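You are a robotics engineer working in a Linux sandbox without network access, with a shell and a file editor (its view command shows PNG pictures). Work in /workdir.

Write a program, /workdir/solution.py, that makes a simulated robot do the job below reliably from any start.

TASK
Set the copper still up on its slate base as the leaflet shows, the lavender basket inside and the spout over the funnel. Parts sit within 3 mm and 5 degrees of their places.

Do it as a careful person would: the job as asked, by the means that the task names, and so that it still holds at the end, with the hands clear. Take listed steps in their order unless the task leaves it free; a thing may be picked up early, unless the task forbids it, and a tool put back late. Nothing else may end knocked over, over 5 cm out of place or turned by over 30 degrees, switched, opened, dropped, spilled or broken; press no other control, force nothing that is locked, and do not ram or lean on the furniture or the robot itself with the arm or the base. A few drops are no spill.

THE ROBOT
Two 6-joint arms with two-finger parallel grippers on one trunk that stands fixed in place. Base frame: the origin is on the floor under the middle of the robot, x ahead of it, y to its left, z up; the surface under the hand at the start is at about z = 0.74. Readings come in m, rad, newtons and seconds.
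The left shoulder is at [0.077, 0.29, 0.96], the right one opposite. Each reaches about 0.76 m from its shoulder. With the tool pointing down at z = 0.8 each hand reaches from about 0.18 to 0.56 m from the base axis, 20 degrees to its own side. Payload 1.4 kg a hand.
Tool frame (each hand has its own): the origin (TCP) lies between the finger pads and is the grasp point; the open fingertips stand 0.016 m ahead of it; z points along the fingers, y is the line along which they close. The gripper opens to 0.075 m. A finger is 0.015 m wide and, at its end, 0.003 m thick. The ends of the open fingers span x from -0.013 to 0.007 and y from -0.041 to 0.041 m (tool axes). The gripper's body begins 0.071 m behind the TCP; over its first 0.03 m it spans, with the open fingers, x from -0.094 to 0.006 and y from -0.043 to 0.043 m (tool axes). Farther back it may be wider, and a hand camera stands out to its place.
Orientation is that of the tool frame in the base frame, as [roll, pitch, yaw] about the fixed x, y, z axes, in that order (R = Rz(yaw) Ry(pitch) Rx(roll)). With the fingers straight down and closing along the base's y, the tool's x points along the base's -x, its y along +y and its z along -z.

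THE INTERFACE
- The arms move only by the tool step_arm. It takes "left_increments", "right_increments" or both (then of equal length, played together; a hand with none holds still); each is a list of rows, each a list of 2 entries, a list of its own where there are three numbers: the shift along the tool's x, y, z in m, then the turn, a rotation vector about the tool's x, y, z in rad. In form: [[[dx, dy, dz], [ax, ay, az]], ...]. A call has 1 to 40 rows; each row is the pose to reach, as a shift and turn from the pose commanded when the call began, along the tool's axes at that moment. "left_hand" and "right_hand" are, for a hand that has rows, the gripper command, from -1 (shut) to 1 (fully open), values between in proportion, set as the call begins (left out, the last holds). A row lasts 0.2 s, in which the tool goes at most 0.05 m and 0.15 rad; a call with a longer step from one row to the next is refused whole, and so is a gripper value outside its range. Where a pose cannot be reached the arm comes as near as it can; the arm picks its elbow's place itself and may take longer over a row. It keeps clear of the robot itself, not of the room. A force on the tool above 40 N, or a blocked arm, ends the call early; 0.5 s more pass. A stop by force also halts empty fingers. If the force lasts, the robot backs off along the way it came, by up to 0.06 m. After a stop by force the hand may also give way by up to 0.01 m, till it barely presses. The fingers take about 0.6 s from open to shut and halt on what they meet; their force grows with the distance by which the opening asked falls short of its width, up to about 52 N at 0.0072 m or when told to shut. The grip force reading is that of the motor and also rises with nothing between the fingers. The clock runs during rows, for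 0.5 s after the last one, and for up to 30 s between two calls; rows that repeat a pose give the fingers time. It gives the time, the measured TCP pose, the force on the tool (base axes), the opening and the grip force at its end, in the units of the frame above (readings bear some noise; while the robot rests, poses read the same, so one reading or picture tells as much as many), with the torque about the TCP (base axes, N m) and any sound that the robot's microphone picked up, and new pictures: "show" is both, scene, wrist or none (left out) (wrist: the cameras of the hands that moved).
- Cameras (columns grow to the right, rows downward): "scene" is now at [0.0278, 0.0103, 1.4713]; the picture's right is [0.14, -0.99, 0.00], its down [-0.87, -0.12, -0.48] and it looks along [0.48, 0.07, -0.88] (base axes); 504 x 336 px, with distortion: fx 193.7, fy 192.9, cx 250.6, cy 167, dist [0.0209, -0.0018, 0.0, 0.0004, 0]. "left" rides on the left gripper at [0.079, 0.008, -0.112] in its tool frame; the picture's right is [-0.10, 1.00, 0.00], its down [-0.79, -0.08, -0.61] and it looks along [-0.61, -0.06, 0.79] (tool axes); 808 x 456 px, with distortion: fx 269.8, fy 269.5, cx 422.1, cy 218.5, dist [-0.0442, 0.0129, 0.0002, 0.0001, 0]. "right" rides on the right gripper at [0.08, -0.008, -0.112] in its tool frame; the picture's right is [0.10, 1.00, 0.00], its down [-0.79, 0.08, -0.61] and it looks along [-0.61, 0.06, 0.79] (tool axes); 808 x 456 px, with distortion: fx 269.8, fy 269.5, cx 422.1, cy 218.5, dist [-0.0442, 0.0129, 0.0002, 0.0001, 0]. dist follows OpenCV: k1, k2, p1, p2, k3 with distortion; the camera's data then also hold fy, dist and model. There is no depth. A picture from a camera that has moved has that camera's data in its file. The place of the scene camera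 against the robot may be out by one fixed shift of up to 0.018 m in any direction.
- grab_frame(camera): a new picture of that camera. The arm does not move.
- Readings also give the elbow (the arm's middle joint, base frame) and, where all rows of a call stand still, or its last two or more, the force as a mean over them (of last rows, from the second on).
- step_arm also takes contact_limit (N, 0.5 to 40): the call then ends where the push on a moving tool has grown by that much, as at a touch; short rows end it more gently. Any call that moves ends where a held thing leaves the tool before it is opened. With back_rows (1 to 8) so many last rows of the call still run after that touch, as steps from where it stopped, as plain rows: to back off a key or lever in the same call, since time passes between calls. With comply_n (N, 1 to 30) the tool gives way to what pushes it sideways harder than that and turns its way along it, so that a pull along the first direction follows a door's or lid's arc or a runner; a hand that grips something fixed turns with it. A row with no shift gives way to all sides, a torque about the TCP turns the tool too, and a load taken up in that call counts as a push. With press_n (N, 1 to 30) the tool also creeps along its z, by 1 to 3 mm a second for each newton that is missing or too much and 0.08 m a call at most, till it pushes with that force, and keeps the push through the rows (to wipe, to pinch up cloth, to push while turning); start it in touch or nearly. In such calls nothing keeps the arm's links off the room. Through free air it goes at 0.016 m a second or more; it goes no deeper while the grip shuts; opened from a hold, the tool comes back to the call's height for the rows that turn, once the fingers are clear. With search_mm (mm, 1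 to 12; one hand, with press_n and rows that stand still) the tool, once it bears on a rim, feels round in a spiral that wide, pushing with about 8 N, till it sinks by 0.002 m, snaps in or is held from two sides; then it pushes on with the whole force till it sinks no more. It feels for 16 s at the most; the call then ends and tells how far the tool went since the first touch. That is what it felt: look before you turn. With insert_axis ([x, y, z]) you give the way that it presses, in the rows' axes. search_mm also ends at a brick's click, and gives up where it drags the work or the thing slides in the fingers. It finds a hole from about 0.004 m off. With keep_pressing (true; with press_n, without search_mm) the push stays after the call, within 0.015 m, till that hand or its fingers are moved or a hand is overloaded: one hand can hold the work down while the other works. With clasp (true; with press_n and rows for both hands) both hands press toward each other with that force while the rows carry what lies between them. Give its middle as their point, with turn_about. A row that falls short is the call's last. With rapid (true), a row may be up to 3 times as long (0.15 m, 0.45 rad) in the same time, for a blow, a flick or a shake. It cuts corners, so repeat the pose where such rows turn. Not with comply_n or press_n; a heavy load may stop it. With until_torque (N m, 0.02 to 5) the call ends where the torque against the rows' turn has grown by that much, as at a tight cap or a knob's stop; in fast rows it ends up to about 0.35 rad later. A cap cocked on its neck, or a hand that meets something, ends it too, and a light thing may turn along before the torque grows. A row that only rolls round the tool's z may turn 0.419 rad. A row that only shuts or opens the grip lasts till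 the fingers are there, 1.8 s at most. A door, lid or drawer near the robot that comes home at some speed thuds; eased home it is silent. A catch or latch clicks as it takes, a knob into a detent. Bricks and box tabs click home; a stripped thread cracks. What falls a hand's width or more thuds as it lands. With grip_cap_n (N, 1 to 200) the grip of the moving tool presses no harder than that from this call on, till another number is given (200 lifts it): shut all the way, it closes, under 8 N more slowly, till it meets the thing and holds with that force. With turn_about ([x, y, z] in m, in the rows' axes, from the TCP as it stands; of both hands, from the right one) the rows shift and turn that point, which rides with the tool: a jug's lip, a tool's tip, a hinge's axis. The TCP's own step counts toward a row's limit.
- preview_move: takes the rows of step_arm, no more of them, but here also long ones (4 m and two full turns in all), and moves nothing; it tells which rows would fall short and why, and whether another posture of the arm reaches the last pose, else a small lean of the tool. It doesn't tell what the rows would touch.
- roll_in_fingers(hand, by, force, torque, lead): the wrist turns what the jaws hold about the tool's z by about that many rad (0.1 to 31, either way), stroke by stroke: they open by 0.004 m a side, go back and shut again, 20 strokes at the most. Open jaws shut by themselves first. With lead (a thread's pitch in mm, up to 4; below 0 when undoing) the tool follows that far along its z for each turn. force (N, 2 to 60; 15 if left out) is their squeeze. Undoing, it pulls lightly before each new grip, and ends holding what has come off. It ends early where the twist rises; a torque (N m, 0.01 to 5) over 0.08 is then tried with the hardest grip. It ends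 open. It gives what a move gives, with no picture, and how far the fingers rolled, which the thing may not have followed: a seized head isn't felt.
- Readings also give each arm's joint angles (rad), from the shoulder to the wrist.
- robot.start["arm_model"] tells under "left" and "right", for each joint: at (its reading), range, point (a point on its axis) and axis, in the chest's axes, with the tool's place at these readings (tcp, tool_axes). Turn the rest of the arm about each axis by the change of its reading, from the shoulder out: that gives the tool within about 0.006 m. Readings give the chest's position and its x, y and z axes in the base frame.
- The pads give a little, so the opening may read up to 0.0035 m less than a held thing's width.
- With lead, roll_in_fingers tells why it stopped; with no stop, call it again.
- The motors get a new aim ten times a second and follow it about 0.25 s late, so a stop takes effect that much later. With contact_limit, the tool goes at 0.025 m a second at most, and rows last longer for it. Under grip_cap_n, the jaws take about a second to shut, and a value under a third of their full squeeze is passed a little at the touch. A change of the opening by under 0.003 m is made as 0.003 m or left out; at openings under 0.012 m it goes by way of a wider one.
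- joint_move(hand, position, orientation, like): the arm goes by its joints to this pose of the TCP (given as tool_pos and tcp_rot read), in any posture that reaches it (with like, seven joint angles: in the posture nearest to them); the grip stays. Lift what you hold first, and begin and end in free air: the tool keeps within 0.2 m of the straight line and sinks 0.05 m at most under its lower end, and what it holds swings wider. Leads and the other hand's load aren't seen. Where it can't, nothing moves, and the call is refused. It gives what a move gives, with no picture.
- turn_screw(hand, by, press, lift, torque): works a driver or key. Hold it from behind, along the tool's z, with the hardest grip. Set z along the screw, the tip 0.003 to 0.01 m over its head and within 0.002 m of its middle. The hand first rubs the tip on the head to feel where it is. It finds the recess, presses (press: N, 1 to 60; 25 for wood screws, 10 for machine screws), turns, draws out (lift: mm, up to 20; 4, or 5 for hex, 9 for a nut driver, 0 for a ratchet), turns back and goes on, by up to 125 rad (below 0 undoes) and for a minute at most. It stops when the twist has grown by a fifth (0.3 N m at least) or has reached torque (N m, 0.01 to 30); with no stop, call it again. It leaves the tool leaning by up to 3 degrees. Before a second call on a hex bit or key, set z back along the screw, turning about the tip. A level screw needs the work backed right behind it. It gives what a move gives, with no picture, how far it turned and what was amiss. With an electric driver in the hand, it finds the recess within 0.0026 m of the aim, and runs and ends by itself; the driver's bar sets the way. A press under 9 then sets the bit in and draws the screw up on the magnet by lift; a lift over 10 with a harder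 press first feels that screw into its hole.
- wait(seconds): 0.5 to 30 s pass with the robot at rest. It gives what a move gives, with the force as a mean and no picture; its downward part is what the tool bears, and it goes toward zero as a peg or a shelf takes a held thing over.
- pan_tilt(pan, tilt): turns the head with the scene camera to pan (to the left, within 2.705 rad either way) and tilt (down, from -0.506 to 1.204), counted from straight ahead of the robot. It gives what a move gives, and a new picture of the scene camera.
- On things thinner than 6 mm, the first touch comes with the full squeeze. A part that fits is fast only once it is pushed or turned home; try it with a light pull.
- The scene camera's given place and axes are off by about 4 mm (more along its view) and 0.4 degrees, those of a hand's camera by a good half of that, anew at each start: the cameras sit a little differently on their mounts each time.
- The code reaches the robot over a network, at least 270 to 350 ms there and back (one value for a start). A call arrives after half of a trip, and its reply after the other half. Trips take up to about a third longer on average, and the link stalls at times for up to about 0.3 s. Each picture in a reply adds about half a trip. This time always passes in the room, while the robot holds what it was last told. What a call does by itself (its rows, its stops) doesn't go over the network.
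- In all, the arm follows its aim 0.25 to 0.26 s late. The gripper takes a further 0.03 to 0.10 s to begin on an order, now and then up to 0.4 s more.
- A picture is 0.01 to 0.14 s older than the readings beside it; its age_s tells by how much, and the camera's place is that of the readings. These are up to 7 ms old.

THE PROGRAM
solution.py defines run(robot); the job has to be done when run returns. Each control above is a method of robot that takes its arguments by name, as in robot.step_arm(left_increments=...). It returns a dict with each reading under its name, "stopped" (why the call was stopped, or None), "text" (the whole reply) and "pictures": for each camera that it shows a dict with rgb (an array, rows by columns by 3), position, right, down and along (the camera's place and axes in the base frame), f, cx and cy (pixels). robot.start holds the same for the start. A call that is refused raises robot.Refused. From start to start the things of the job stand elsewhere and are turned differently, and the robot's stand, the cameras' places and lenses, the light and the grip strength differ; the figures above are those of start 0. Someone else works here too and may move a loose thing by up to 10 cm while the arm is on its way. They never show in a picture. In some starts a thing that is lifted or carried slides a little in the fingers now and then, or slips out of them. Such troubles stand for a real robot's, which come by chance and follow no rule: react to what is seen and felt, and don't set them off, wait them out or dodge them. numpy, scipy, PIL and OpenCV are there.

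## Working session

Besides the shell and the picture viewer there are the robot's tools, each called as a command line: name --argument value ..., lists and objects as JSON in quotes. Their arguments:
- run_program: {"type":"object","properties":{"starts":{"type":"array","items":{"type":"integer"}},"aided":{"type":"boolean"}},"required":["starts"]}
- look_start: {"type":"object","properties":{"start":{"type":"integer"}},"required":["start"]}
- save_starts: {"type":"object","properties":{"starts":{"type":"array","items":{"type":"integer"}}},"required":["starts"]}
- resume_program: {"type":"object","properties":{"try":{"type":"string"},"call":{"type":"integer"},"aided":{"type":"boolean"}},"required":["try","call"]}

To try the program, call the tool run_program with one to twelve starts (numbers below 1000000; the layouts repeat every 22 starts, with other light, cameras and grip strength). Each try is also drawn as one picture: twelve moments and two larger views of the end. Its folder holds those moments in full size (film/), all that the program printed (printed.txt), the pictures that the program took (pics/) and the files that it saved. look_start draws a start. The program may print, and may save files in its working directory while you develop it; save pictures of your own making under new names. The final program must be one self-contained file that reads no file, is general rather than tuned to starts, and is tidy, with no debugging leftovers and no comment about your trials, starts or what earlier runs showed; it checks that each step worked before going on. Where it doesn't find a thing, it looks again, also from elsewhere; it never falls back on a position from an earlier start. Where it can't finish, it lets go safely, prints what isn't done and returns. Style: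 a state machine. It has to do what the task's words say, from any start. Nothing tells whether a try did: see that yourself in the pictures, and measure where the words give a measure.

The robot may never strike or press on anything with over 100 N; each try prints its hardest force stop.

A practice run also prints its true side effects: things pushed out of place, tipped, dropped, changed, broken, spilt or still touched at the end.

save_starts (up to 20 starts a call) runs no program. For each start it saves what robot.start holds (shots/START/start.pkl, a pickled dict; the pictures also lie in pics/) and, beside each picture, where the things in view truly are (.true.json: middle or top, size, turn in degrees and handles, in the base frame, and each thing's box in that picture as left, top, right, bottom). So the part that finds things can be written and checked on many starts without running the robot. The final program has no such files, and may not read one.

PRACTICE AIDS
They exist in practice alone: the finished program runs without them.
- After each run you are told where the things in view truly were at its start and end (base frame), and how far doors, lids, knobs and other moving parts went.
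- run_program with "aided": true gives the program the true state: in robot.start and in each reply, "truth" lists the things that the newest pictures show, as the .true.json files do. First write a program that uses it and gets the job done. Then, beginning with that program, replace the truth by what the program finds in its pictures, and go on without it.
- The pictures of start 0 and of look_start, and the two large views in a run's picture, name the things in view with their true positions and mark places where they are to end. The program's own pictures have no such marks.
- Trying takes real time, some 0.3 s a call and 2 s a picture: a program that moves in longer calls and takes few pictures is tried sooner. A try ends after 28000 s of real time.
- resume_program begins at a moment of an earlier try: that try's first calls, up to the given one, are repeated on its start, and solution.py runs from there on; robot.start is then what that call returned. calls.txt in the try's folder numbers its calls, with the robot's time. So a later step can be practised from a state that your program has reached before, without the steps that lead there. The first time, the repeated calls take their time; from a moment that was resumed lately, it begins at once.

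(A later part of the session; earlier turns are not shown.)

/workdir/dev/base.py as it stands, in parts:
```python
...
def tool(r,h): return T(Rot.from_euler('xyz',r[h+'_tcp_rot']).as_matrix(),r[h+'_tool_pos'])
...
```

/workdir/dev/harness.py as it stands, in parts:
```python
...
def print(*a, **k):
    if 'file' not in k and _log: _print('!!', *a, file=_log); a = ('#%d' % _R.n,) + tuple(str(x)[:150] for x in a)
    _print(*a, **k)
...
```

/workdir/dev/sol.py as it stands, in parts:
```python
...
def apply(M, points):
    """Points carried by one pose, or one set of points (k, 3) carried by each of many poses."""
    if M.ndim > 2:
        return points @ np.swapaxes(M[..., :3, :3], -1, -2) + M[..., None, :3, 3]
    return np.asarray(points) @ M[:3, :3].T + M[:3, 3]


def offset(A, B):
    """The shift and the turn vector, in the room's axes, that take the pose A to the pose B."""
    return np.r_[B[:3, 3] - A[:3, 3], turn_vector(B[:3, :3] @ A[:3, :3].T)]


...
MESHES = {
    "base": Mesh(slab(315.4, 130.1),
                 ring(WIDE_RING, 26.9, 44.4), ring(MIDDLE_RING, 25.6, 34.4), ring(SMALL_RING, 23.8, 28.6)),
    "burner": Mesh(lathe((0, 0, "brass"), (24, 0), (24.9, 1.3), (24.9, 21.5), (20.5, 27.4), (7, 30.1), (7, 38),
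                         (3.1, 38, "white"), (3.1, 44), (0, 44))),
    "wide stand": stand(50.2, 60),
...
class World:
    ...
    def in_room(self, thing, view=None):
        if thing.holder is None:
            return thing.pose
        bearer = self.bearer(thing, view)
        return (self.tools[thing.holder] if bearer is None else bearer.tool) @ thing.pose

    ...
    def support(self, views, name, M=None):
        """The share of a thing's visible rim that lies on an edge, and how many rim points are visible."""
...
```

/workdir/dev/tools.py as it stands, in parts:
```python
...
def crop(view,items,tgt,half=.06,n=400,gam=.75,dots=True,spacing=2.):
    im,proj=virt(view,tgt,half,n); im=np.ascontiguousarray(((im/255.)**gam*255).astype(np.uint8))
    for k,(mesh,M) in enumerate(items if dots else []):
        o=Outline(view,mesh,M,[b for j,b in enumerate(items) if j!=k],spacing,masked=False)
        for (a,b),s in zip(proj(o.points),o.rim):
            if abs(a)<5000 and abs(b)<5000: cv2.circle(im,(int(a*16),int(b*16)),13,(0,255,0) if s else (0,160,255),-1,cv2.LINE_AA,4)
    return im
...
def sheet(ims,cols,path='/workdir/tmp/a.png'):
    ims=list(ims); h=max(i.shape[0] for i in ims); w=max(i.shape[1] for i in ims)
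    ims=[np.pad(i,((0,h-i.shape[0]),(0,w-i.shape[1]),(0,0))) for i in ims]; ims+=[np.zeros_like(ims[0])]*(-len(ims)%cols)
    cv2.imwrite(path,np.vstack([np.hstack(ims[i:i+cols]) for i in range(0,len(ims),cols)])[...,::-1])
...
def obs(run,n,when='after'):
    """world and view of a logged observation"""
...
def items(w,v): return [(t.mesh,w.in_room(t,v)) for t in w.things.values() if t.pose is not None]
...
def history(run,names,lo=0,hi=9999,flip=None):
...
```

View /workdir/tmp/a.png

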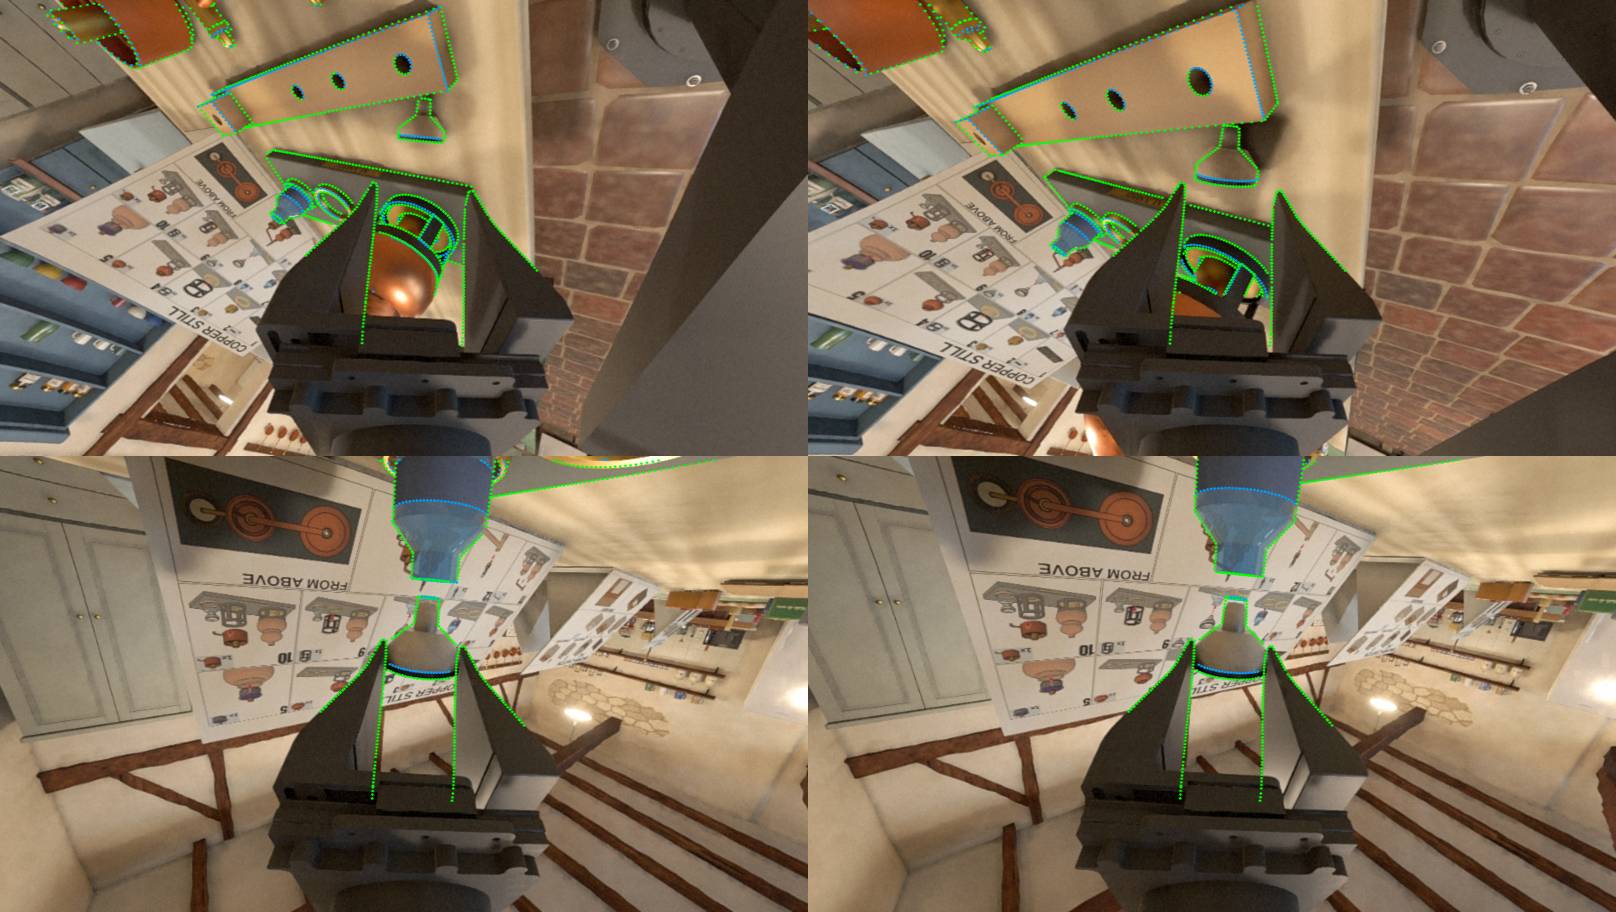

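```bash
cd /workdir && cat > tmp/h9.py <<'E'
from tools import *
history(sys.argv[1],sys.argv[2].split(','),int(sys.argv[3]),int(sys.argv[4]))
E
./py tmp/h9.py 026_start92 flask,funnel 135 194; cat src/40_vision.py
```

```text
136 r  | flask* true [119.4   0.7  65. ] yaw -98 tilt 1 err [ 0.2 -0.5  0.6] | funne true [-115.2 -141.8   13. ] yaw -166 tilt 57 err [-1.8  1.6 -0.1]
146 r  | flask* true [119.4   0.7  48. ] yaw -98 tilt 2 err [ 0.2 -0.6  1.2] | funne true [-115.2 -141.8   13. ] yaw -166 tilt 57 err [-1.8  1.6 -0.1]
150 r  | flask true [120.2   1.8  46. ] yaw -98 tilt 0 err [0.5 0.  0.2] | funne true [-115.2 -141.8   13. ] yaw -166 tilt 57 err [-1.8  1.7 -0.2]
151 r  | flask true [120.2   1.8  46. ] yaw -98 tilt 0 err [ 0.3 -0.3  0.4] | funne true [-115.2 -141.8   13. ] yaw -166 tilt 57 err [-2.   1.7 -0.2]
152 r  | flask true [120.2   1.8  46. ] yaw -98 tilt 0 err [ 0.2 -0.6  0.6] | funne true [-115.2 -141.8   13. ] yaw -166 tilt 57 err [-2.2  1.5 -0.2]
157 r  | flask true [120.2   1.8  46. ] yaw -98 tilt 0 err [-0.3 -1.   0.8] | funne* true [120.5  -0.2 102. ] yaw -172 tilt 1 err [-4.8 -6.7 -2.5]
166 r  | flask true [120.2   1.8  46. ] yaw -98 tilt 0 err [ 0.2 -1.   1.1] | funne* true [123.7   5.4 105. ] yaw -171 tilt 2 err [-4.1 -5.1 -2.5]
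# ---------------------------------------------------------------- pictures and the fit of outlines

BEARINGS = 8
PLANES = np.float32([[1 / 3, 1.2, 0], [1 / 3, -1.2, 1.2], [1 / 3, 0, -1.2]])  # from red, green and blue
TONE_PLANES = np.float32([[1 / 3, 1, 0], [1 / 3, -1, -1], [1 / 3, 0, 1]])


def tool_pose(reply, hand):
    R = Rotation.from_euler("xyz", reply[hand + "_tcp_rot"]).as_matrix()
    return pose(R, reply[hand + "_tool_pos"])


def sample(image, uv, method=cv2.INTER_LINEAR):
    """The image's values at pixel places (..., 2)."""
    flat = np.asarray(uv, np.float32).reshape(-1, 2)
    padded = np.vstack([flat, np.zeros((-len(flat) % 1024 + 1024, 2), np.float32)]).reshape(-1, 1024, 2)
    values = cv2.remap(image, padded, None, method, borderMode=cv2.BORDER_REPLICATE)
    return values.reshape((-1,) + image.shape[2:])[:len(flat)].reshape(uv.shape[:-1] + image.shape[2:])


class View:
    """One picture of a hand camera, with the arm's state when it was taken."""

    def __init__(self, calibration, picture, q, gap):
        self.calibration, self.hand, self.q, self.gap = calibration, calibration.hand, q, gap
        self.rgb = picture["rgb"]
        self.focal = np.array([picture["f"], picture.get("fy", picture["f"])])
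        self.middle = np.array([picture["cx"], picture["cy"]])
        self.distortion = picture.get("dist", np.zeros(5))
        self.play = np.zeros(6)
        self.update()
        self.clear = self.clear_of_gripper()
        self.distances = self.edge_distances()
        self.soft, self.table_tones = cv2.GaussianBlur(self.rgb, (0, 0), 0.6), np.float32(0)
        self.table_tones = self.tones_of_table()

    def update(self):
        self.frames = self.calibration.frames(self.q, self.play)
        self.tool = self.frames[-1]
        self.camera = self.tool @ self.calibration.mount()
        self.eye = self.camera[:3, 3]

    def project(self, points):
        """Pixel places of points of the room, and whether they fall into the picture."""
        local = (points - self.eye) @ self.camera[:3, :3]
        xy = np.clip(local[..., :2] / np.maximum(local[..., 2:], 1e-3), -2.2, 2.2)
        k1, k2, p1, p2, k3 = self.distortion
        x, y = xy[..., 0], xy[..., 1]
        r2 = x * x + y * y
        radial = 1 + r2 * (k1 + r2 * (k2 + r2 * k3))
        u = (x * radial + 2 * p1 * x * y + p2 * (r2 + 2 * x * x)) * self.focal[0] + self.middle[0]
        v = (y * radial + p1 * (r2 + 2 * y * y) + 2 * p2 * x * y) * self.focal[1] + self.middle[1]
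        rows, columns = self.rgb.shape[:2]
        inside = (local[..., 2] > 0.02) & (u > 3) & (u < columns - 4) & (v > 3) & (v < rows - 4)
        return np.stack([u, v], -1), inside

    def gripper(self):
        """The meshes of the hand's two fingers and its body, with their poses."""
        return [(mesh, self.tool @ shift(y=side * self.gap / 2)) for side, mesh in FINGERS.items()] + [(PALM, self.tool)]

    def clear_of_gripper(self):
        """A mask of the pixels that the hand's own body and fingers leave free."""
        mask = np.ones(self.rgb.shape[:2], np.uint8)
        for mesh, M in self.gripper():
            for quad in self.project(apply(M, mesh.quads))[0]:
                cv2.fillConvexPoly(mask, quad.round().astype(np.int32), 0)
        return cv2.erode(mask, np.ones((7, 7), np.uint8))

    def tones(self, uv):
        """Brightness, redness and blueness at pixel places as logarithms, with the table top's own at zero."""
        return np.log(sample(self.soft, uv) + np.float32(8)) @ TONE_PLANES - self.table_tones

    def tones_of_table(self):
        uv, seen = self.sees(np.mgrid[0.18:0.62:0.008, -0.25:0.55:0.008, TABLE_Z:1].reshape(3, -1).T)
        table = self.tones(uv[seen] if seen.sum() > 100 else np.argwhere(self.clear.T)[::50])
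        low, high = np.percentile(table[:, 0], (45, 90))
        return np.median(table[(table[:, 0] >= low) & (table[:, 0] <= high)], 0)

    def edge_distances(self):
        """One picture below the other for each bearing: quarter pixels to the nearest edge of that bearing."""
        smooth = cv2.GaussianBlur(self.rgb @ PLANES, (0, 0), 0.8)
        du, dv = (cv2.Sobel(smooth, cv2.CV_32F, k, 1 - k) / 8 for k in (1, 0))
        uu, vv, uv = (du * du).sum(2), (dv * dv).sum(2), (du * dv).sum(2)
        bearing = np.arctan2(2 * uv, uu - vv) / 2
        strength = 1000 * np.sqrt(uu + vv) / (smooth[..., 0] + 30)
        edges = cv2.Canny(*((strength * f(bearing)).astype(np.int16) for f in (np.cos, np.sin)), 30, 55, L2gradient=True)
        edges = (edges > 0) & (self.clear > 0)
        steps = bearing / np.pi * BEARINGS
        others = [~edges | (np.abs((steps - k + BEARINGS / 2) % BEARINGS - BEARINGS / 2) > 0.9) for k in range(BEARINGS)]
        distances = [cv2.distanceTransform(mask.astype(np.uint8), cv2.DIST_L2, 3) for mask in others]
        return np.minimum(4 * np.vstack(distances), 255).astype(np.uint8)

    def distance_to_edge(self, uv, normal):
        rows = self.rgb.shape[0]
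        bearing = np.round(np.arctan2(normal[:, 1], normal[:, 0]) / np.pi * BEARINGS) % BEARINGS
        places = np.stack([uv[..., 0], np.clip(uv[..., 1], 0, rows - 1) + np.float32(rows * bearing)], -1)
        return sample(self.distances, places, cv2.INTER_NEAREST) / np.float32(4)

    def sees(self, points):
        uv, inside = self.project(points)
        return uv, inside & (sample(self.clear, uv, cv2.INTER_NEAREST) > 0)

    def edges_across(self, uv, normal, reach):
        """The strongest edges on short lines across an outline: their offsets (px) and contrasts."""
        steps = np.arange(-reach - 1, reach + 1.25, 0.5)
        tangent = normal[:, ::-1] * (1, -1)
        lines = uv[:, None] + steps[:, None] * normal[:, None]
        profile = sum(sample(self.rgb, lines + k * tangent[:, None], cv2.INTER_CUBIC) @ PLANES for k in (-1, 0, 1)) / 3
        slope = np.linalg.norm(profile[:, 3:] - profile[:, :-3], axis=2)
        a, b, c = slope[:, :-2], slope[:, 1:-1], slope[:, 2:]
        peak = (b > a) & (b >= c)
        offset = steps[1:-4] + 0.75 + peak * 0.25 * (a - c) / np.minimum(a - 2 * b + c, -1e-6)
        contrast = peak * b / ((profile[:, 4:-1, 0] + profile[:, 1:-4, 0]) / 2 + 30)
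        best = np.argsort(-contrast, axis=1)[:, :4]
        return np.take_along_axis(offset, best, 1), np.take_along_axis(contrast, best, 1)


def behind_deck(eyes, points):
    """Whether the robot's own deck hides points from eyes above it."""
    ahead, down = DECK_FRONT + 8 * MM - eyes[..., 0], eyes[..., 2] - DECK_TOP
    return (ahead > 0) & (down * (points - eyes)[..., 0] < ahead * (eyes - points)[..., 2])


def in_sight(eye, points, obstacles):
    """Which points are behind none of some meshes at their poses."""
    seen, points = ~behind_deck(eye, points), points + 2 * MM * unit(eye - points)
    for mesh, M in obstacles:
        back = inverse(M)
        seen[seen] = mesh.cast(apply(back, eye), apply(back, points[seen]))[0] > 1
    return seen


class Outline:
    """What a view should show of a mesh at a pose."""

    def __init__(self, view, mesh, M, others=(), spacing=3.0, masked=True):
        points, normal, rim, face = mesh.outline(apply(inverse(M), view.eye), spacing / view.focal[0])
        points, normal = apply(M, points), normal @ M[:3, :3].T
        uv, seen = view.sees(points) if masked else view.project(points)
        seen[seen] = in_sight(view.eye, points[seen], others)
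        self.points, self.uv, self.rim, self.stuff = points[seen], uv[seen], rim[seen], mesh.stuff[face[seen]]
        normal, self.round = normal[seen], mesh.round[face[seen]]
        along = unit(np.cross(self.points - view.eye, normal))
        self.normal = unit(view.project(self.points + 1e-4 * along)[0] - self.uv)[:, ::-1] * (1, -1)
        gain = ((view.project(self.points + 1e-4 * normal)[0] - self.uv) * self.normal).sum(1) / 1e-4
        self.normal *= np.sign(gain)[:, None]
        pull = normal * np.abs(gain)[:, None]
        facet_moment = self.round * (np.cross(self.points - M[:3, 3], pull) @ M[:3, 2])
        self.wrench = np.hstack([pull, np.cross(self.points, pull) - np.outer(facet_moment, M[:3, 2])])

    def __len__(self):
        return len(self.uv)

    def only(self, chosen):
        for field in ("points", "uv", "rim", "round", "stuff", "normal", "wrench"):
            setattr(self, field, getattr(self, field)[chosen])
        return self

    def flow(self, view):
        """How the pixels move with each part of a twist."""
        ways = [np.broadcast_to(axis, self.points.shape) for axis in (X, Y, Z)]
        ways += [np.cross(axis, self.points) for axis in (X, Y, Z)]
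        return np.stack([(view.project(self.points + 1e-4 * way)[0] - self.uv) / 1e-4 for way in ways], -1)

    def match(self, view, reach):
        """For each point, the offset of the likeliest edge and a weight for it."""
        offset, contrast = view.edges_across(self.uv, self.normal, reach)
        merit = np.clip(contrast - 0.04, 0, 0.25) ** 1.5 * np.exp(-0.5 * (2.5 * offset / reach) ** 2)
        best = merit.argmax(1)[:, None]
        offset, merit = np.take_along_axis(offset, best, 1)[:, 0], np.take_along_axis(merit, best, 1)[:, 0]
        return offset, merit / (merit + 0.008) / (1 + (3 * offset / reach) ** 2) * np.where(self.rim, 1, 0.6)


def finger_outlines(view):
    fingers = view.gripper()[:2]
    outlines = [Outline(view, *finger, [other], masked=False) for finger, other in zip(fingers, fingers[::-1])]
    return [o.only(o.rim & (apply(inverse(view.tool), o.points)[:, 2] > -44 * MM)) for o in outlines]


def twists_about(point, R=np.eye(3)):
    """Columns: shifts along, and turns about, the axes R set at a point."""
    return np.block([[R, np.cross(point, R.T).T], [np.zeros((3, 3)), R]])


class Thing:
    """A thing's pose is in the room's frame, or in the tool frame of the hand that holds it."""

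    def __init__(self, name, mesh, slot):
        self.name, self.mesh, self.slot = name, mesh, slice(slot, slot + 6)
        self.pose, self.holder = None, None

    def centre(self):
        return apply(self.pose, self.mesh.centre)


class World:
    """All that is estimated, with one covariance: both arms' calibrations, the things' poses and some views' play."""

    EDGE_NOISE = 0.5
    FREE_POINTS = 30
    DRIFT = 0.08 * MM

    def __init__(self):
        size = len(Calibration.SPREAD)
        self.arms = {hand: Calibration(hand) for hand in HANDS}
        self.arm_slot = {hand: slice(k * size, (k + 1) * size) for k, hand in enumerate(HANDS)}
        self.things = {name: Thing(name, mesh, 2 * size + 6 * k) for k, (name, mesh) in enumerate(MESHES.items())}
        self.first_covariance = np.diag(np.r_[Calibration.SPREAD, Calibration.SPREAD, np.ones(6 * len(MESHES))] ** 2)
        seats = np.r_[16:22, size + 16:size + 22]
        self.first_covariance[np.ix_(seats, seats)] += np.tile(np.diag(Calibration.TRUNK_SPREAD ** 2), (2, 2))
        self.covariance = self.first_covariance.copy()
        self.tools, self.views = {}, []
        self.steady = None  # a view whose hand holds still with its load while the other one moves

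    def play_slot(self, view):
        first = len(self.first_covariance) + 6 * self.views.index(view)
        return slice(first, first + 6)

    def admit(self, view, earlier=()):
        """Makes a new view's play one of the unknowns, and drops that of all others but some earlier ones."""
        kept = [each for each in self.views if each in earlier]
        index = np.r_[(slice(len(self.first_covariance)), *map(self.play_slot, kept))]
        self.covariance = linalg.block_diag(self.covariance[np.ix_(index, index)], np.diag(Calibration.PLAY ** 2))
        self.views = kept + [view]
        return view

    def put(self, name, M, spread, holder=None, about=(0, 0, 0)):
        """Sets a thing's pose afresh. The spread is of shifts, and of turns about a point of its mesh."""
        thing = self.things[name]
        thing.pose, thing.holder = M.copy(), holder
        self.covariance[thing.slot, :] = self.covariance[:, thing.slot] = 0
        ways = twists_about(M[:3, :3] @ about) * spread
        self.covariance[thing.slot, thing.slot] = ways @ ways.T

    def age(self):
        """Lets all estimates grow a little less sure."""
        for slot in self.arm_slot.values():
            self.covariance[slot, slot] += np.diag(np.square(0.015 * Calibration.SPREAD))
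        self.jolt(self.things, self.DRIFT)

    def jolt(self, names, spread):
        """Allows for things having been pushed a little along the table."""
        for name in names:
            slot = self.things[name].slot
            self.covariance[slot, slot] += np.diag(np.square(spread * np.array([1, 1, 0.3, 2, 2, 6])))

    def known(self):
        return [name for name, thing in self.things.items() if thing.pose is not None]

    def bearer(self, thing, view):
        """The view that tells where the hand stands that holds a thing, or None."""
        return next((each for each in (view, self.steady) if each is not None and each.hand == thing.holder), None)

    def in_room(self, thing, view=None):
        if thing.holder is None:
            return thing.pose
        bearer = self.bearer(thing, view)
        return (self.tools[thing.holder] if bearer is None else bearer.tool) @ thing.pose

    def obstacles(self, view=None, but=None):
        hand = [] if self.steady in (None, view) else self.steady.gripper()
        return hand + [(thing.mesh, self.in_room(thing, view)) for thing in self.things.values()
                       if thing.pose is not None and thing.name != but]

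    def outline(self, view, name, M=None, spacing=3.0):
        thing = self.things[name]
        return Outline(view, thing.mesh, self.in_room(thing, view) if M is None else M, self.obstacles(view, name), spacing)

    def snapshot(self):
        return ({hand: arm.values.copy() for hand, arm in self.arms.items()}, self.covariance.copy(),
                {name: (None if t.pose is None else t.pose.copy(), t.holder) for name, t in self.things.items()},
                {view: view.play.copy() for view in self.views})

    def restore(self, snapshot):
        values, covariance, poses, plays = snapshot
        self.covariance, self.views = covariance.copy(), list(plays)
        for hand in HANDS:
            self.arms[hand].values = values[hand].copy()
        for name, (M, holder) in poses.items():
            self.things[name].pose, self.things[name].holder = None if M is None else M.copy(), holder
        for view, play in plays.items():
            view.play[:] = play
            view.update()

    def motions(self, view):
        """How the tool and the camera of a view move with each unknown."""
        slot, twists = self.arm_slot[view.hand].start, joint_twists(view.frames)
        tool = np.zeros((6, len(self.covariance)))
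        tool[:, slot:slot + 6], tool[:, self.play_slot(view)] = twists + view.calibration.seat_twists(), twists
        tool[:, slot + 6:slot + 10] = (twists * view.calibration.torques(view.frames))[:, 1:5]
        tool[:, slot + 16:slot + 22] = twists_about(Calibration.CHEST)
        camera = tool.copy()
        camera[:, slot + 10:slot + 16] = twists_about(view.eye, view.camera[:3, :3])
        return tool, camera

    def search(self, views, names):
        """A coarse step for all estimates: tries many within their spread and keeps the best on the edges."""
        count = len(self.covariance)
        root, seen = np.linalg.cholesky(self.covariance), []
        for view in views:
            camera = self.motions(view)[1]
            for outline, motion in filter(None, (self.relative_motion(view, name, camera, 3) for name in names)):
                if len(outline) >= 8:
                    seen.append((view, outline, motion @ root))
        if not seen:
            return np.zeros(count)
        total = sum(len(outline) for _, outline, _ in seen)
        seen = [(view, outline.only(slice(None, None, total // 400 + 1)), motion) for view, outline, motion in seen]
        flows = [outline.flow(view) @ motion for view, outline, motion in seen]
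        stacked = np.concatenate(flows).reshape(-1, count)
        power, ways = np.linalg.eigh(stacked.T @ stacked / (len(stacked) / 2))
        ways, pixels = ways[:, power > 0.3], np.sqrt(power[power > 0.3])
        if not len(pixels):
            return np.zeros(count)
        flows = [np.float32(flow @ ways).reshape(-1, len(pixels)).T for flow in flows]
        random = np.random.default_rng(0)
        tries = random.normal(0, 1.3, (int(np.clip(20 * np.prod(np.maximum(pixels / 2, 1)), 300, 4000)), len(pixels)))
        blur = max(2.0, pixels.max() / 3)
        while True:
            score = -0.004 * (tries ** 2).sum(1)
            for (view, outline, _), flow in zip(seen, flows):
                uv = np.float32(outline.uv) + (np.float32(tries) @ flow).reshape(len(tries), -1, 2)
                near = 1 / (1 + (view.distance_to_edge(uv, outline.normal) / blur) ** 2)
                score += near @ np.where(outline.rim, 1, 0.6) / (len(stacked) / 2)
            best = tries[np.argsort(-score)[:max(5, len(tries) // 40)]]
            if blur < 1.2:
                return root @ ways @ best[0]
            blur *= 0.75
            tries = np.vstack([best, np.repeat(best, 24, 0)])
            tries[len(best):] += random.normal(0, 1, tries[len(best):].shape) * np.minimum(0.7, 0.8 * blur / pixels)

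    def fit(self, views, names, reaches=(4, 3, 2, 1.5), fingers=False, search=False, moved=0.0):
        """Moves all estimates so that the named things' outlines lie on edges in the views.

        They may begin by having moved away from the middle of their spread.
        """
        prior, moved = np.linalg.inv(self.covariance), moved + np.zeros(len(self.covariance))
        if search:
            moved += self.advance(self.search(views, names))
        for reach in reaches:
            normal, pull = prior.copy(), -prior @ moved
            for view in views:
                tool, camera = self.motions(view)
                seen = [self.relative_motion(view, name, camera, reach) for name in names]
                if fingers:
                    seen += [(outline, tool - camera) for outline in finger_outlines(view)]
                for outline, motion in filter(None, seen):
                    if len(outline) < 8:
                        continue
                    offset, weight = outline.match(view, reach)
                    weight *= min(1, self.FREE_POINTS / (weight.sum() + 1e-9)) / max(self.EDGE_NOISE, reach / 6) ** 2
                    weighted = outline.wrench.T * weight
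                    normal += motion.T @ (weighted @ outline.wrench) @ motion
                    pull += motion.T @ (weighted @ offset)
            moved += self.advance(np.linalg.solve(normal, pull))
        self.covariance = np.linalg.inv(normal)

    def relative_motion(self, view, name, camera, reach):
        """A thing's outline in a view, and how it moves against the camera with each unknown."""
        thing = self.things[name]
        bearer = self.bearer(thing, view)
        if thing.pose is None or (thing.holder is not None and bearer is None):
            return None
        M = self.in_room(thing, view)
        if not view.project(apply(M, thing.mesh.corners[::7]))[1].any():
            return None
        if thing.holder is None:
            motion = -camera
            motion[:, thing.slot] = twists_about(M[:3, 3])
        else:
            motion = self.motions(bearer)[0] - camera
            motion[:, thing.slot] = twists_about(M[:3, 3], bearer.tool[:3, :3])
        return self.outline(view, name, M, max(2.5, reach)), motion

    def advance(self, step):
        for hand in HANDS:
            self.arms[hand].values += step[self.arm_slot[hand]]
        for thing in self.things.values():
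            if thing.pose is not None:
                thing.pose = nudged(thing.pose, step[thing.slot])
        for view in self.views:
            view.play += step[self.play_slot(view)]
            view.update()
        return step

    def support(self, views, name, M=None):
        """The share of a thing's visible rim that lies on an edge, and how many rim points are visible."""
        good = total = 0
        for view in views:
            outline = self.outline(view, name, M)
            if len(outline):
                offset, contrast = view.edges_across(outline.uv, outline.normal, 2)
                good += (((np.abs(offset) < 1.0) & (contrast > 0.07)).any(1) & outline.rim).sum()
                total += outline.rim.sum()
        return good / max(total, 1), total
```

```bash
cd /workdir && cat src/50_find.py
```

```text
# ---------------------------------------------------------------- finding things

TONES = {  # brightness, redness and blueness against the table: their means and spreads
    "copper": ((-0.7, 0.46, -0.32), (0.7, 0.15, 0.27)), "brass": ((-0.65, 0.19, -0.6), (0.7, 0.11, 0.24)),
    "iron": ((-1.4, 0, 0.1), (0.42, 0.12, 0.17)), "slate": ((-0.52, -0.1, 0.16), (0.28, 0.055, 0.075)),
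    "glass": ((-0.42, -0.29, 0.42), (0.35, 0.14, 0.15)), "lavender": ((-0.5, 0.13, 0.66), (0.4, 0.09, 0.18)),
    "white": ((-0.25, -0.03, 0.14), (0.6, 0.06, 0.065)), "navy": ((-0.6, -0.07, 0.3), (0.5, 0.09, 0.12)),
    "oak": ((-0.3, 0.13, -0.17), (0.45, 0.055, 0.075)), "paper": ((-0.5, -0.1, 0.2), (0.5, 0.08, 0.09)),
    "table": ((-0.15, 0.01, 0.0), (0.45, 0.05, 0.055))}
TONED_LIKE = {"steel": "white", "cork": "oak"}
FIXTURES = ("base", "block")
ROUND = ("burner", "boiler", "basket", "dome", "flask", "funnel", "thermometer")
NEARLY_ROUND = ("wide stand", "tall stand", "pot")
LARGE = ("block", "boiler", "pot", "dome", "wide stand", "tall stand", "burner", "basket", "flask")
SMALL = ("pipe", "thermometer", "funnel")
LONG = ("block", "pipe", "thermometer")
TABLE_AREA = ((0.1, -0.58), (0.88, 0.74))


def likeness(tones, stuff):
    mean, spread = np.float32(TONES[TONED_LIKE.get(stuff, stuff)])
    return np.exp(-0.5 * np.square((tones - mean) / spread) @ np.ones(3, np.float32))


def lying(mesh, R, height=TABLE_Z):
    """The mesh turned by R, its centre over the origin and its lowest point at a height."""
    return pose(R, (*-(R @ mesh.centre)[:2], height - (mesh.corners @ R[2]).min()))


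@functools.cache
def resting_rolls(name):
    """The rolls about its x axis at which a thing can rest on the table, the likeliest first."""
    if name in FIXTURES:
        return [0.0]
    if name == "pipe":
        return [91 * DEG, -91 * DEG]
    mesh, rolls = MESHES[name], np.arange(181 if name == "funnel" else 150) * DEG
    height = -((mesh.corners - mesh.mass_centre)[:, 1:] @ (np.sin(rolls), np.cos(rolls))).min(0)
    stable = rolls[(height == ndimage.minimum_filter1d(height, 11)) & (rolls != 149 * DEG)]
    stable = list(stable) + [-roll for roll in stable if name == "pot" and roll > 0]
    return sorted(stable, key=abs)[name == "thermometer":]


def likely_rolls(name):
    """The resting rolls, and those of the pipe when it leans on something."""
    return resting_rolls(name) + [roll * DEG for roll in (0, 60, -60, 30, -30) if name == "pipe"]


def levelled(name, M):
    """The same pose; a round part that leans is spun so that its x axis is level."""
    if name in ROUND and np.hypot(*M[2, :2]) > 0.05:
        return M @ pose(rot_z(heading(M[2, :2]) - np.pi / 2))
    return M


class Volume:
    """For each stuff and each point of a grid over the table: the share of the views that show it there."""

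    CELL, LEVEL, LEVELS = 4 * MM, 9 * MM, 11
    LOW_CLUTTER = 0.085

    def __init__(self, views=(), obstacles=()):
        (x0, y0), (x1, y1) = TABLE_AREA
        self.origin = np.array([x0, y0, TABLE_Z + 3 * MM])
        self.shape = (self.LEVELS, int((x1 - x0) / self.CELL), int((y1 - y0) / self.CELL))
        level, row, column = np.indices(self.shape).reshape(3, -1)
        self.points = np.float32(self.origin + np.column_stack([row * self.CELL, column * self.CELL, level * self.LEVEL]))
        self.coarse = np.ravel_multi_index((level - level % 2, row - row % 2, column - column % 2), self.shape)
        self.places = self.points[:self.shape[1] * self.shape[2], :2]
        self.sums = {stuff: np.zeros(self.shape, np.float32) for stuff in TONES}
        self.total = np.full(self.shape, 0.3, np.float32)
        self.on_table, self.barred = np.ones(self.shape[1:], bool), np.zeros(self.shape[1:], bool)
        for view in views:
            self.add(view, obstacles)

    def add(self, view, obstacles):
        uv, seen = map(np.concatenate, zip(*map(view.sees, np.array_split(self.points, 24))))
        tested = seen & (self.coarse == np.arange(len(seen)))
        tested[tested] = ~in_sight(view.eye, self.points[tested], obstacles)
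        seen = np.flatnonzero(seen & ~tested[self.coarse])
        weight = np.minimum(0.3 ** 2 / np.square(self.points[seen] - np.float32(view.eye)).sum(1), 1)
        tones = view.tones(uv[seen])
        self.total.ravel()[seen] += weight
        for stuff, sums in self.sums.items():
            sums.ravel()[seen] += weight * likeness(tones, stuff)

    def share(self, stuff):
        return self.sums[stuff] / self.total

    def table_edges(self):
        """The x of the table's near edge and the y of its right edge."""
        bare, (xs, ys) = self.share("table")[0], self.places.T.reshape((2,) + self.shape[1:])
        xs, ys = xs[:, 0], ys[0]
        near = xs[np.argmax(np.percentile(bare[:, (ys > -0.15) & (ys < 0.5)], 70, axis=1) > 0.5)]
        along = np.percentile(bare[(xs > near + 0.01) & (xs < near + 0.45)], 80, axis=0)
        step = ndimage.gaussian_filter1d(along, 1.5, order=1) * (ndimage.minimum_filter1d(along, 9) < 0.55)
        beyond = np.maximum.accumulate(ndimage.uniform_filter1d(along, 7)) < 0.65
        return near, ys[np.argmax(step * ndimage.maximum_filter1d(beyond, 9))]

    def keep_to_table(self, near, right):
        self.on_table = (self.places > (near - 15 * MM, right - 15 * MM)).all(1).reshape(self.shape[1:])

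    def footprint(self, mesh, M, margin=8 * MM):
        near = np.flatnonzero(np.linalg.norm(self.places - apply(M, mesh.centre)[:2], axis=1) < mesh.radius)
        free = np.ones(self.shape[1:], bool)
        free.ravel()[near] = np.isnan(mesh.tops(M, self.places[near])[0])
        return (ndimage.distance_transform_edt(free) * self.CELL <= margin) & ~free.all()

    def large_things(self, world):
        """The cells under large things other than the known ones."""
        covered = (self.share("table")[0] < 0.25) & self.on_table
        for thing in world.things.values():
            if thing.pose is not None:
                covered &= ~self.footprint(thing.mesh, thing.pose, (20 if thing.name in SMALL else 8) * MM)
        return ndimage.binary_opening(covered, np.ones((15, 15)))

    def clutter(self, covered):
        """The heights of large things that are no parts: sheets at the back lean away, the rest are low."""
        labels, rows = ndimage.label(covered)[0], np.arange(self.shape[1])[:, None]
        behind = covered & np.isin(labels, labels[-12:])
        front = ndimage.median_filter(np.where(behind.any(0), behind.argmax(0), len(rows)), 45)
        paper = (self.share("paper")[0] * ((rows >= front) & (rows < front + 15))).sum(0) / 15
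        front = np.where(ndimage.grey_closing(paper, 25) > 0.2, front, len(rows))
        depth = np.maximum(rows + 1 - ndimage.minimum_filter1d(front, 3), 0) * self.CELL
        return np.maximum(np.minimum(1.9 * depth, 0.28), self.LOW_CLUTTER * (covered & ~behind))

    def probes(self, mesh, M):
        """Points in a thing's faces and on the table beside it, each with a stuff to look for and a weight."""
        random = np.random.default_rng(0)
        shown = mesh.area * np.clip(mesh.normal @ M[2, :3] + 0.8, 0, 1)
        face = random.choice(len(shown), 1500, p=shown / shown.sum())
        mix = random.dirichlet(np.ones(4) / 2, len(face))
        points = apply(M, np.einsum("nk,nkd->nd", mix, mesh.quads[face]) - 1.5 * MM * mesh.normal[face])
        stuff = np.array([TONED_LIKE.get(s, s) for s in mesh.stuff[face]])
        usable = (points[:, 2] < self.origin[2] + self.LEVELS * self.LEVEL) & np.isin(stuff, list(TONES))
        kinds, counts = np.unique(stuff[usable], return_counts=True)
        bearing = random.uniform(0, 2 * np.pi, len(points))
        beside = (points[:, :2] + 16 * MM * np.column_stack([np.cos(bearing), np.sin(bearing)]))[usable]
        beside = beside[np.isnan(mesh.tops(M, beside)[0]) & (cKDTree(points[:, :2]).query(beside)[0] > 7 * MM)]
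        probes = []
        for kind, weight in zip(kinds, counts ** 0.7 / (counts ** 0.7).sum()):
            inner = points[usable & (stuff == kind)][:int(80 * weight) + 3]
            outer = random.permutation(beside)[:int(40 * weight) + 3]
            for sought, within, without in ((kind, 1.0, -0.6), ("table", -0.5, 0.4)):
                probes += [(p[:2], p[2], sought, within * weight / len(inner)) for p in inner]
                probes += [(p, TABLE_Z, sought, without * weight / len(outer)) for p in outer]
        return probes

    def peaks(self, mesh, M, yaws, count):
        """The places where a thing, resting as M and turned to one of the yaws, best matches the colours."""
        probes = self.probes(mesh, M)
        pad = int(max(np.linalg.norm(probe[0]) for probe in probes) / self.CELL) + 2
        shares = {stuff: np.where(self.barred, np.float32(0.5 * (stuff == "table")), self.share(stuff))
                  for stuff in {probe[2] for probe in probes}}
        padded = {stuff: np.pad(share, ((0, 0), (pad, pad), (pad, pad)), "edge") for stuff, share in shares.items()}
        scores = np.repeat(np.float32((self.on_table & ~self.barred) - 1.0)[None], len(yaws), 0)
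        for score, yaw in zip(scores, yaws):
            R = rot_z(yaw)[:2, :2] / self.CELL
            for xy, z, stuff, weight in probes:
                i, j = np.round(R @ xy).astype(int) + pad
                level = min(max(round((z - self.origin[2]) / self.LEVEL), 0), self.LEVELS - 1)
                score += np.float32(weight) * padded[stuff][level, i:i + self.shape[1], j:j + self.shape[2]]
        found = []
        for _ in range(count):
            k, i, j = np.unravel_index(scores.argmax(), scores.shape)
            found.append((scores[k, i, j], pose(rot_z(yaws[k]), (*self.origin[:2] + (i * self.CELL, j * self.CELL), 0)) @ M))
            scores[np.abs(wrap(yaws - yaws[k])) < 35 * DEG, max(i - 4, 0):i + 5, max(j - 4, 0):j + 5] = -1
        return found


def candidates(volume, name, rolls, heights=(TABLE_Z,)):
    """Likely poses of a thing: the best of each way of resting first, then the others."""
    mesh, found = MESHES[name], []
    for roll, height in itertools.product(rolls, heights):
        standing = abs(np.sin(roll)) < 0.01
        span = 1 if standing and name in ROUND + ("pot",) else 90 if standing and "stand" in name else 360
        yaws = np.arange(0, span, 6 if mesh.radius > 0.08 else 15) * DEG
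        peaks = volume.peaks(mesh, lying(mesh, rot_x(roll), height), yaws, 6)
        found += [(score - 0.04 * rank, M) for rank, (score, M) in enumerate(peaks)]
    yield from [M for _, M in sorted(found, key=lambda entry: -entry[0])][:16]


def racked(world, name):
    """The poses in which a small part may stand in the holes of the oak block."""
    block = world.things["block"].pose
    if block is None or name not in SMALL:
        return []
    if name == "pipe":
        return [block @ shift(HOLES[0] * MM - 0.14, 0, 0.045)]
    return [block @ shift(x * MM, 0, 0.006) for x in HOLES]


def askew(name, seat):
    """The poses of a part on its seat: straight, and caught on the rim to each side."""
    tilt = min(np.arctan2(SEATS[name].depth, MESHES[name].radius), 25 * DEG)
    lean = shift(z=SEATS[name].depth / 2) @ pose(rot_y(tilt))
    return [seat] + [seat @ pose(rot_z(yaw)) @ lean @ pose(rot_z(-yaw)) for yaw in np.arange(6) * np.pi / 3]


def best_views(world, views, name, M, count):
    """The views that show most of a thing, and from nearest by."""
    corners, obstacles = MESHES[name].corners, world.obstacles(but=name)
    points, worth = apply(M, corners[::len(corners) // 40 + 1]), []
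    for view in views:
        seen = in_sight(view.eye, points[view.sees(points)[1]], obstacles).sum() / len(points)
        worth.append(seen ** 2 / np.linalg.norm(view.eye - points.mean(0)))
    return [views[k] for k in np.argsort(worth)[::-1][:count] if worth[k] > 0.1]


def colour_match(world, views, name):
    """How well the pixels just within a thing's rim have the tones of its stuffs."""
    values = []
    for view in views:
        outline = world.outline(view, name)
        tones = view.tones(outline.uv - 1.7 * outline.normal)
        for stuff in set(outline.stuff) & (set(TONES) | set(TONED_LIKE)):
            values += list(likeness(tones[outline.rim & (outline.stuff == stuff)], stuff))
    return np.mean(values) if values else 0.0


def best_spin(world, views, name, spins):
    """Of some turns of a nearly round thing about its axis, the one that puts its legs or its spout on edges."""
    thing, merits = world.things[name], np.zeros(len(spins))
    for k, view in itertools.product(range(len(spins)), views):
        outline = world.outline(view, name, world.in_room(thing, view) @ pose(rot_z(spins[k])))
        if len(outline.only(~outline.round)):
            within, beside = (likeness(view.tones(outline.uv + step * outline.normal), outline.stuff[0]) for step in (-1.5, 2))
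            merits[k] += (1 / (1 + (view.distance_to_edge(outline.uv, outline.normal) / 1.5) ** 2) - 0.4 + within - beside).sum()
    return spins[merits.argmax()] if merits.max() > 3 else 0.0


def shows_spout(eyes):
    """Whether eyes in the pot's frame see the spout; not from its side, where a turn moves it along the sight."""
    return (unit(eyes[..., :2])[..., 0] > -0.3) & (np.abs(unit(eyes - (0.06, 0, 0.02))[..., 1]) < 0.72)


def shows_spin(world, view, name):
    """Whether a view can tell a small turn of a nearly round thing."""
    eye = apply(inverse(world.in_room(world.things[name], view)), view.eye)
    return name in NEARLY_ROUND and np.linalg.norm(eye) < 0.34 and (name != "pot" or shows_spout(eye))


def settle(world, name, slack=3 * MM, topple=4 * DEG):
    """Sets a thing down at its fitted pose, firmly if it rests on the table in one of its usual ways."""
    mesh, M = MESHES[name], levelled(name, world.things[name].pose)
    low = apply(M, mesh.corners)[:, 2].min() - TABLE_Z
    for roll in resting_rolls(name):
        if name in FIXTURES or (angle_between(M[2, :3], rot_x(roll)[2]) < topple and abs(low) < 3 * MM):
            M = shift(*apply(M, mesh.centre)[:2]) @ lying(mesh, rot_z(heading(M[:3, 0])) @ rot_x(roll))
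            tip = (0.1 if abs(np.sin(roll)) < 0.01 else 0.7) * DEG
            return world.put(name, M, [slack, slack, 0.3 * MM, tip, tip, 10 * DEG], about=mesh.centre)
    world.put(name, M, [slack] * 3 + [10 * DEG] * 3, about=mesh.centre)


def end_for_end(name, M):
    """The pose of a long thing that covers the same place the other way round."""
    axis, point = ((0.142, 0, 0.99), np.array([73, 0, 15.5]) * MM) if name == "pipe" else (M[2, :3], MESHES[name].centre)
    return M @ shift(*point) @ pose(turn(np.pi * unit(np.array(axis)))) @ shift(*-point)


def locate(world, views, name, poses):
    """Tries poses for a thing against the views, and keeps the best one if it is good enough."""
    def attempt(M):
        chosen = best_views(world, views, name, M, 5)
        if not chosen:
            return 0.0, M
        world.put(name, M, spread, about=mesh.centre)
        world.fit(chosen, [name], (3, 2), search=True)
        share, count = world.support(chosen, name)
        result = share * min(1, count / 40) + 0.5 * colour_match(world, chosen, name), world.things[name].pose
        world.restore(before)
        return result

    mesh, before, best = MESHES[name], world.snapshot(), (0.0, np.eye(4))
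    spread = [5 * MM, 5 * MM, 0.3 * MM, 0.1 * DEG, 0.1 * DEG, 4 * DEG] if name in FIXTURES else \
        [3.5 * MM, 3.5 * MM, 3 * MM, 6 * DEG, 6 * DEG, (4 if mesh.radius > 0.08 else 12) * DEG]
    for tried, M in enumerate(poses):
        best = max(best, attempt(M), key=lambda entry: entry[0])
        if best[0] > 1.0 and tried >= 2 or best[0] > 1.15:
            break
    for _ in range(2):
        if 0.5 < best[0] < 1.15:
            others = [best[1], end_for_end(name, best[1])][:1 + (name in LONG)]
            best = max(best, *map(attempt, others), key=lambda entry: entry[0])
    if best[0] < (0.72 if name in FIXTURES else 0.8):
        return False
    world.things[name].pose, world.things[name].holder = best[1], None
    chosen = best_views(world, views, name, best[1], 8)
    if name in NEARLY_ROUND:
        spin = best_spin(world, chosen[:6], name, np.arange(0, 360 if name == "pot" else 90, 3) * DEG)
        world.things[name].pose = best[1] @ pose(rot_z(spin))
    settle(world, name)
    world.fit(chosen, [name], (3, 2, 1.5))
    return True


def locate_base(world, views):
    """Finds the base in pictures of arms that are not yet calibrated, and calibrates them on it."""
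    before, best = world.snapshot(), (0.0, None)
    for M in candidates(Volume(views), "base", [0.0]):
        for M in (M, M @ pose(rot_z(np.pi))):
            world.put("base", M, [10 * MM, 10 * MM, 0.3 * MM, 0.1 * DEG, 0.1 * DEG, 3.5 * DEG])
            chosen = best_views(world, views, "base", M, 4)
            merit = sum(align(world, view, ["base"], 0.7) for view in chosen) / 4
            if merit > best[0]:
                best = merit, world.snapshot(), chosen
            world.restore(before)
        if best[0] > 0.8:
            break
    if best[0] < 0.4:
        return False
    world.restore(best[1])
    left = [view for view in best_views(world, views, "base", world.things["base"].pose, len(views)) if view not in best[2]]
    for _ in range(2):
        left = [view for view in left if not align(world, view, ["base"], 0.7)]
    return True


def fit_afresh(world, views):
    """One fit of both arms and all known things to all views, free of the order in which they were found."""
    names = world.known()
    world.covariance = linalg.block_diag(world.first_covariance, *(np.diag(Calibration.PLAY ** 2) for _ in world.views))
    for name in names:
        settle(world, name, 0.2)
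    moved = [arm.values - arm.USUAL for arm in world.arms.values()] + [np.zeros(6 * len(MESHES))] + [v.play for v in world.views]
    world.fit(views, names, (3, 2, 2, 1.5), fingers=True, moved=np.concatenate(moved))


def align(world, view, names, least):
    """Fits one view to known things. Gives the share of their rims on edges, or 0 and no change below the least."""
    before = world.snapshot()
    world.fit([view], names, search=True)
    shares, counts = np.transpose([world.support([view], name) for name in names])
    share = shares @ counts / max(counts.sum(), 40)
    if share < least:
        world.restore(before)
    return share if share >= least else 0.0


def misfits(world, view, name):
    share, count = world.support([view], name)
    return count >= 30 and share < 0.5


def gone(world, view, name):
    """Whether a good part of a thing should show, and does not even by its colour."""
    return world.support([view], name)[1] >= 50 and colour_match(world, [view], name) < 0.4


def refit(world, views, name):
    """Fits one thing by itself, with ever more slack while it fits poorly. Tells whether it was found."""
    thing, before = world.things[name], world.snapshot()
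    best, looseness = (-1.0,), np.repeat([2.2 * MM, 4 * DEG], 3)
    if thing.holder is None and apply(thing.pose, thing.mesh.corners)[:, 2].min() < TABLE_Z + 3 * MM:
        looseness[2:5] /= 10
    for slack in (0, 1, 2.5):
        world.restore(before)
        if slack:
            world.put(name, thing.pose, slack * looseness, thing.holder, thing.mesh.centre)
        world.fit(views, [name], search=True)
        spin = best_spin(world, [view for view in views if shows_spin(world, view, name)], name, np.arange(-30, 31, 1.5) * DEG)
        if abs(spin) > 2 * DEG:
            spread = [0.7 * MM] * 3 + [0.7 * DEG, 0.7 * DEG, 2 * DEG]
            world.put(name, thing.pose @ pose(rot_z(spin)), spread, thing.holder, thing.mesh.centre)
            world.fit(views, [name], (2, 1.5))
        share, count = world.support(views, name)
        if count < 30 and not slack:
            return True
        merit = share * min(1, count / 30) - 0.14 * (slack > 0)
        if merit > best[0]:
            best = merit, world.snapshot()
        if best[0] > 0.75:
            break
    found = best[0] > 0.48
    world.restore(best[1] if found else before)
    return found
```

```bash
cd /workdir && cat > tmp/z1.py <<'E'
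from tools import *
run,name=sys.argv[1],sys.argv[2]; half=float(os.environ.get('H',.04)); ims=[]
for n in map(int,sys.argv[3:]):
    w,v=obs(run,n); M=w.in_room(w.things[name],v); c=apply(M,MESHES[name].centre)
    before=v.o['before'][2][name]; B=before[0] if before[1] is None else v.tool@before[0]
    it=items(w,v); itb=[(m,(B if m is MESHES[name] else P)) for m,P in it]
    ims+=[crop(v,it,c,half,dots=False),crop(v,itb,c,half),crop(v,it,c,half)]
    print(n,'moved',offset(B,M)*1e3,'support before',w.support([v],name,B),'after',w.support([v],name,M))
sheet(ims,3)
E
./py tmp/z1.py 026_start92 funnel 152 157 166
```

```text
152 moved [-0.08 -0.1  -0.04 -0.34  0.14 -0.7 ] support before (np.float64(0.6285714285714286), np.int64(70)) after (np.float64(0.6428571428571429), np.int64(70))
157 moved [ -6.23  -4.56  -3.39 -21.22  38.92  -0.27] support before (np.float64(0.3384615384615385), np.int64(65)) after (np.float64(0.7714285714285715), np.int64(70))
166 moved [  0.92   0.64   0.47 -16.81  12.95  29.95] support before (np.float64(0.6857142857142857), np.int64(70)) after (np.float64(0.7391304347826086), np.int64(69))
```

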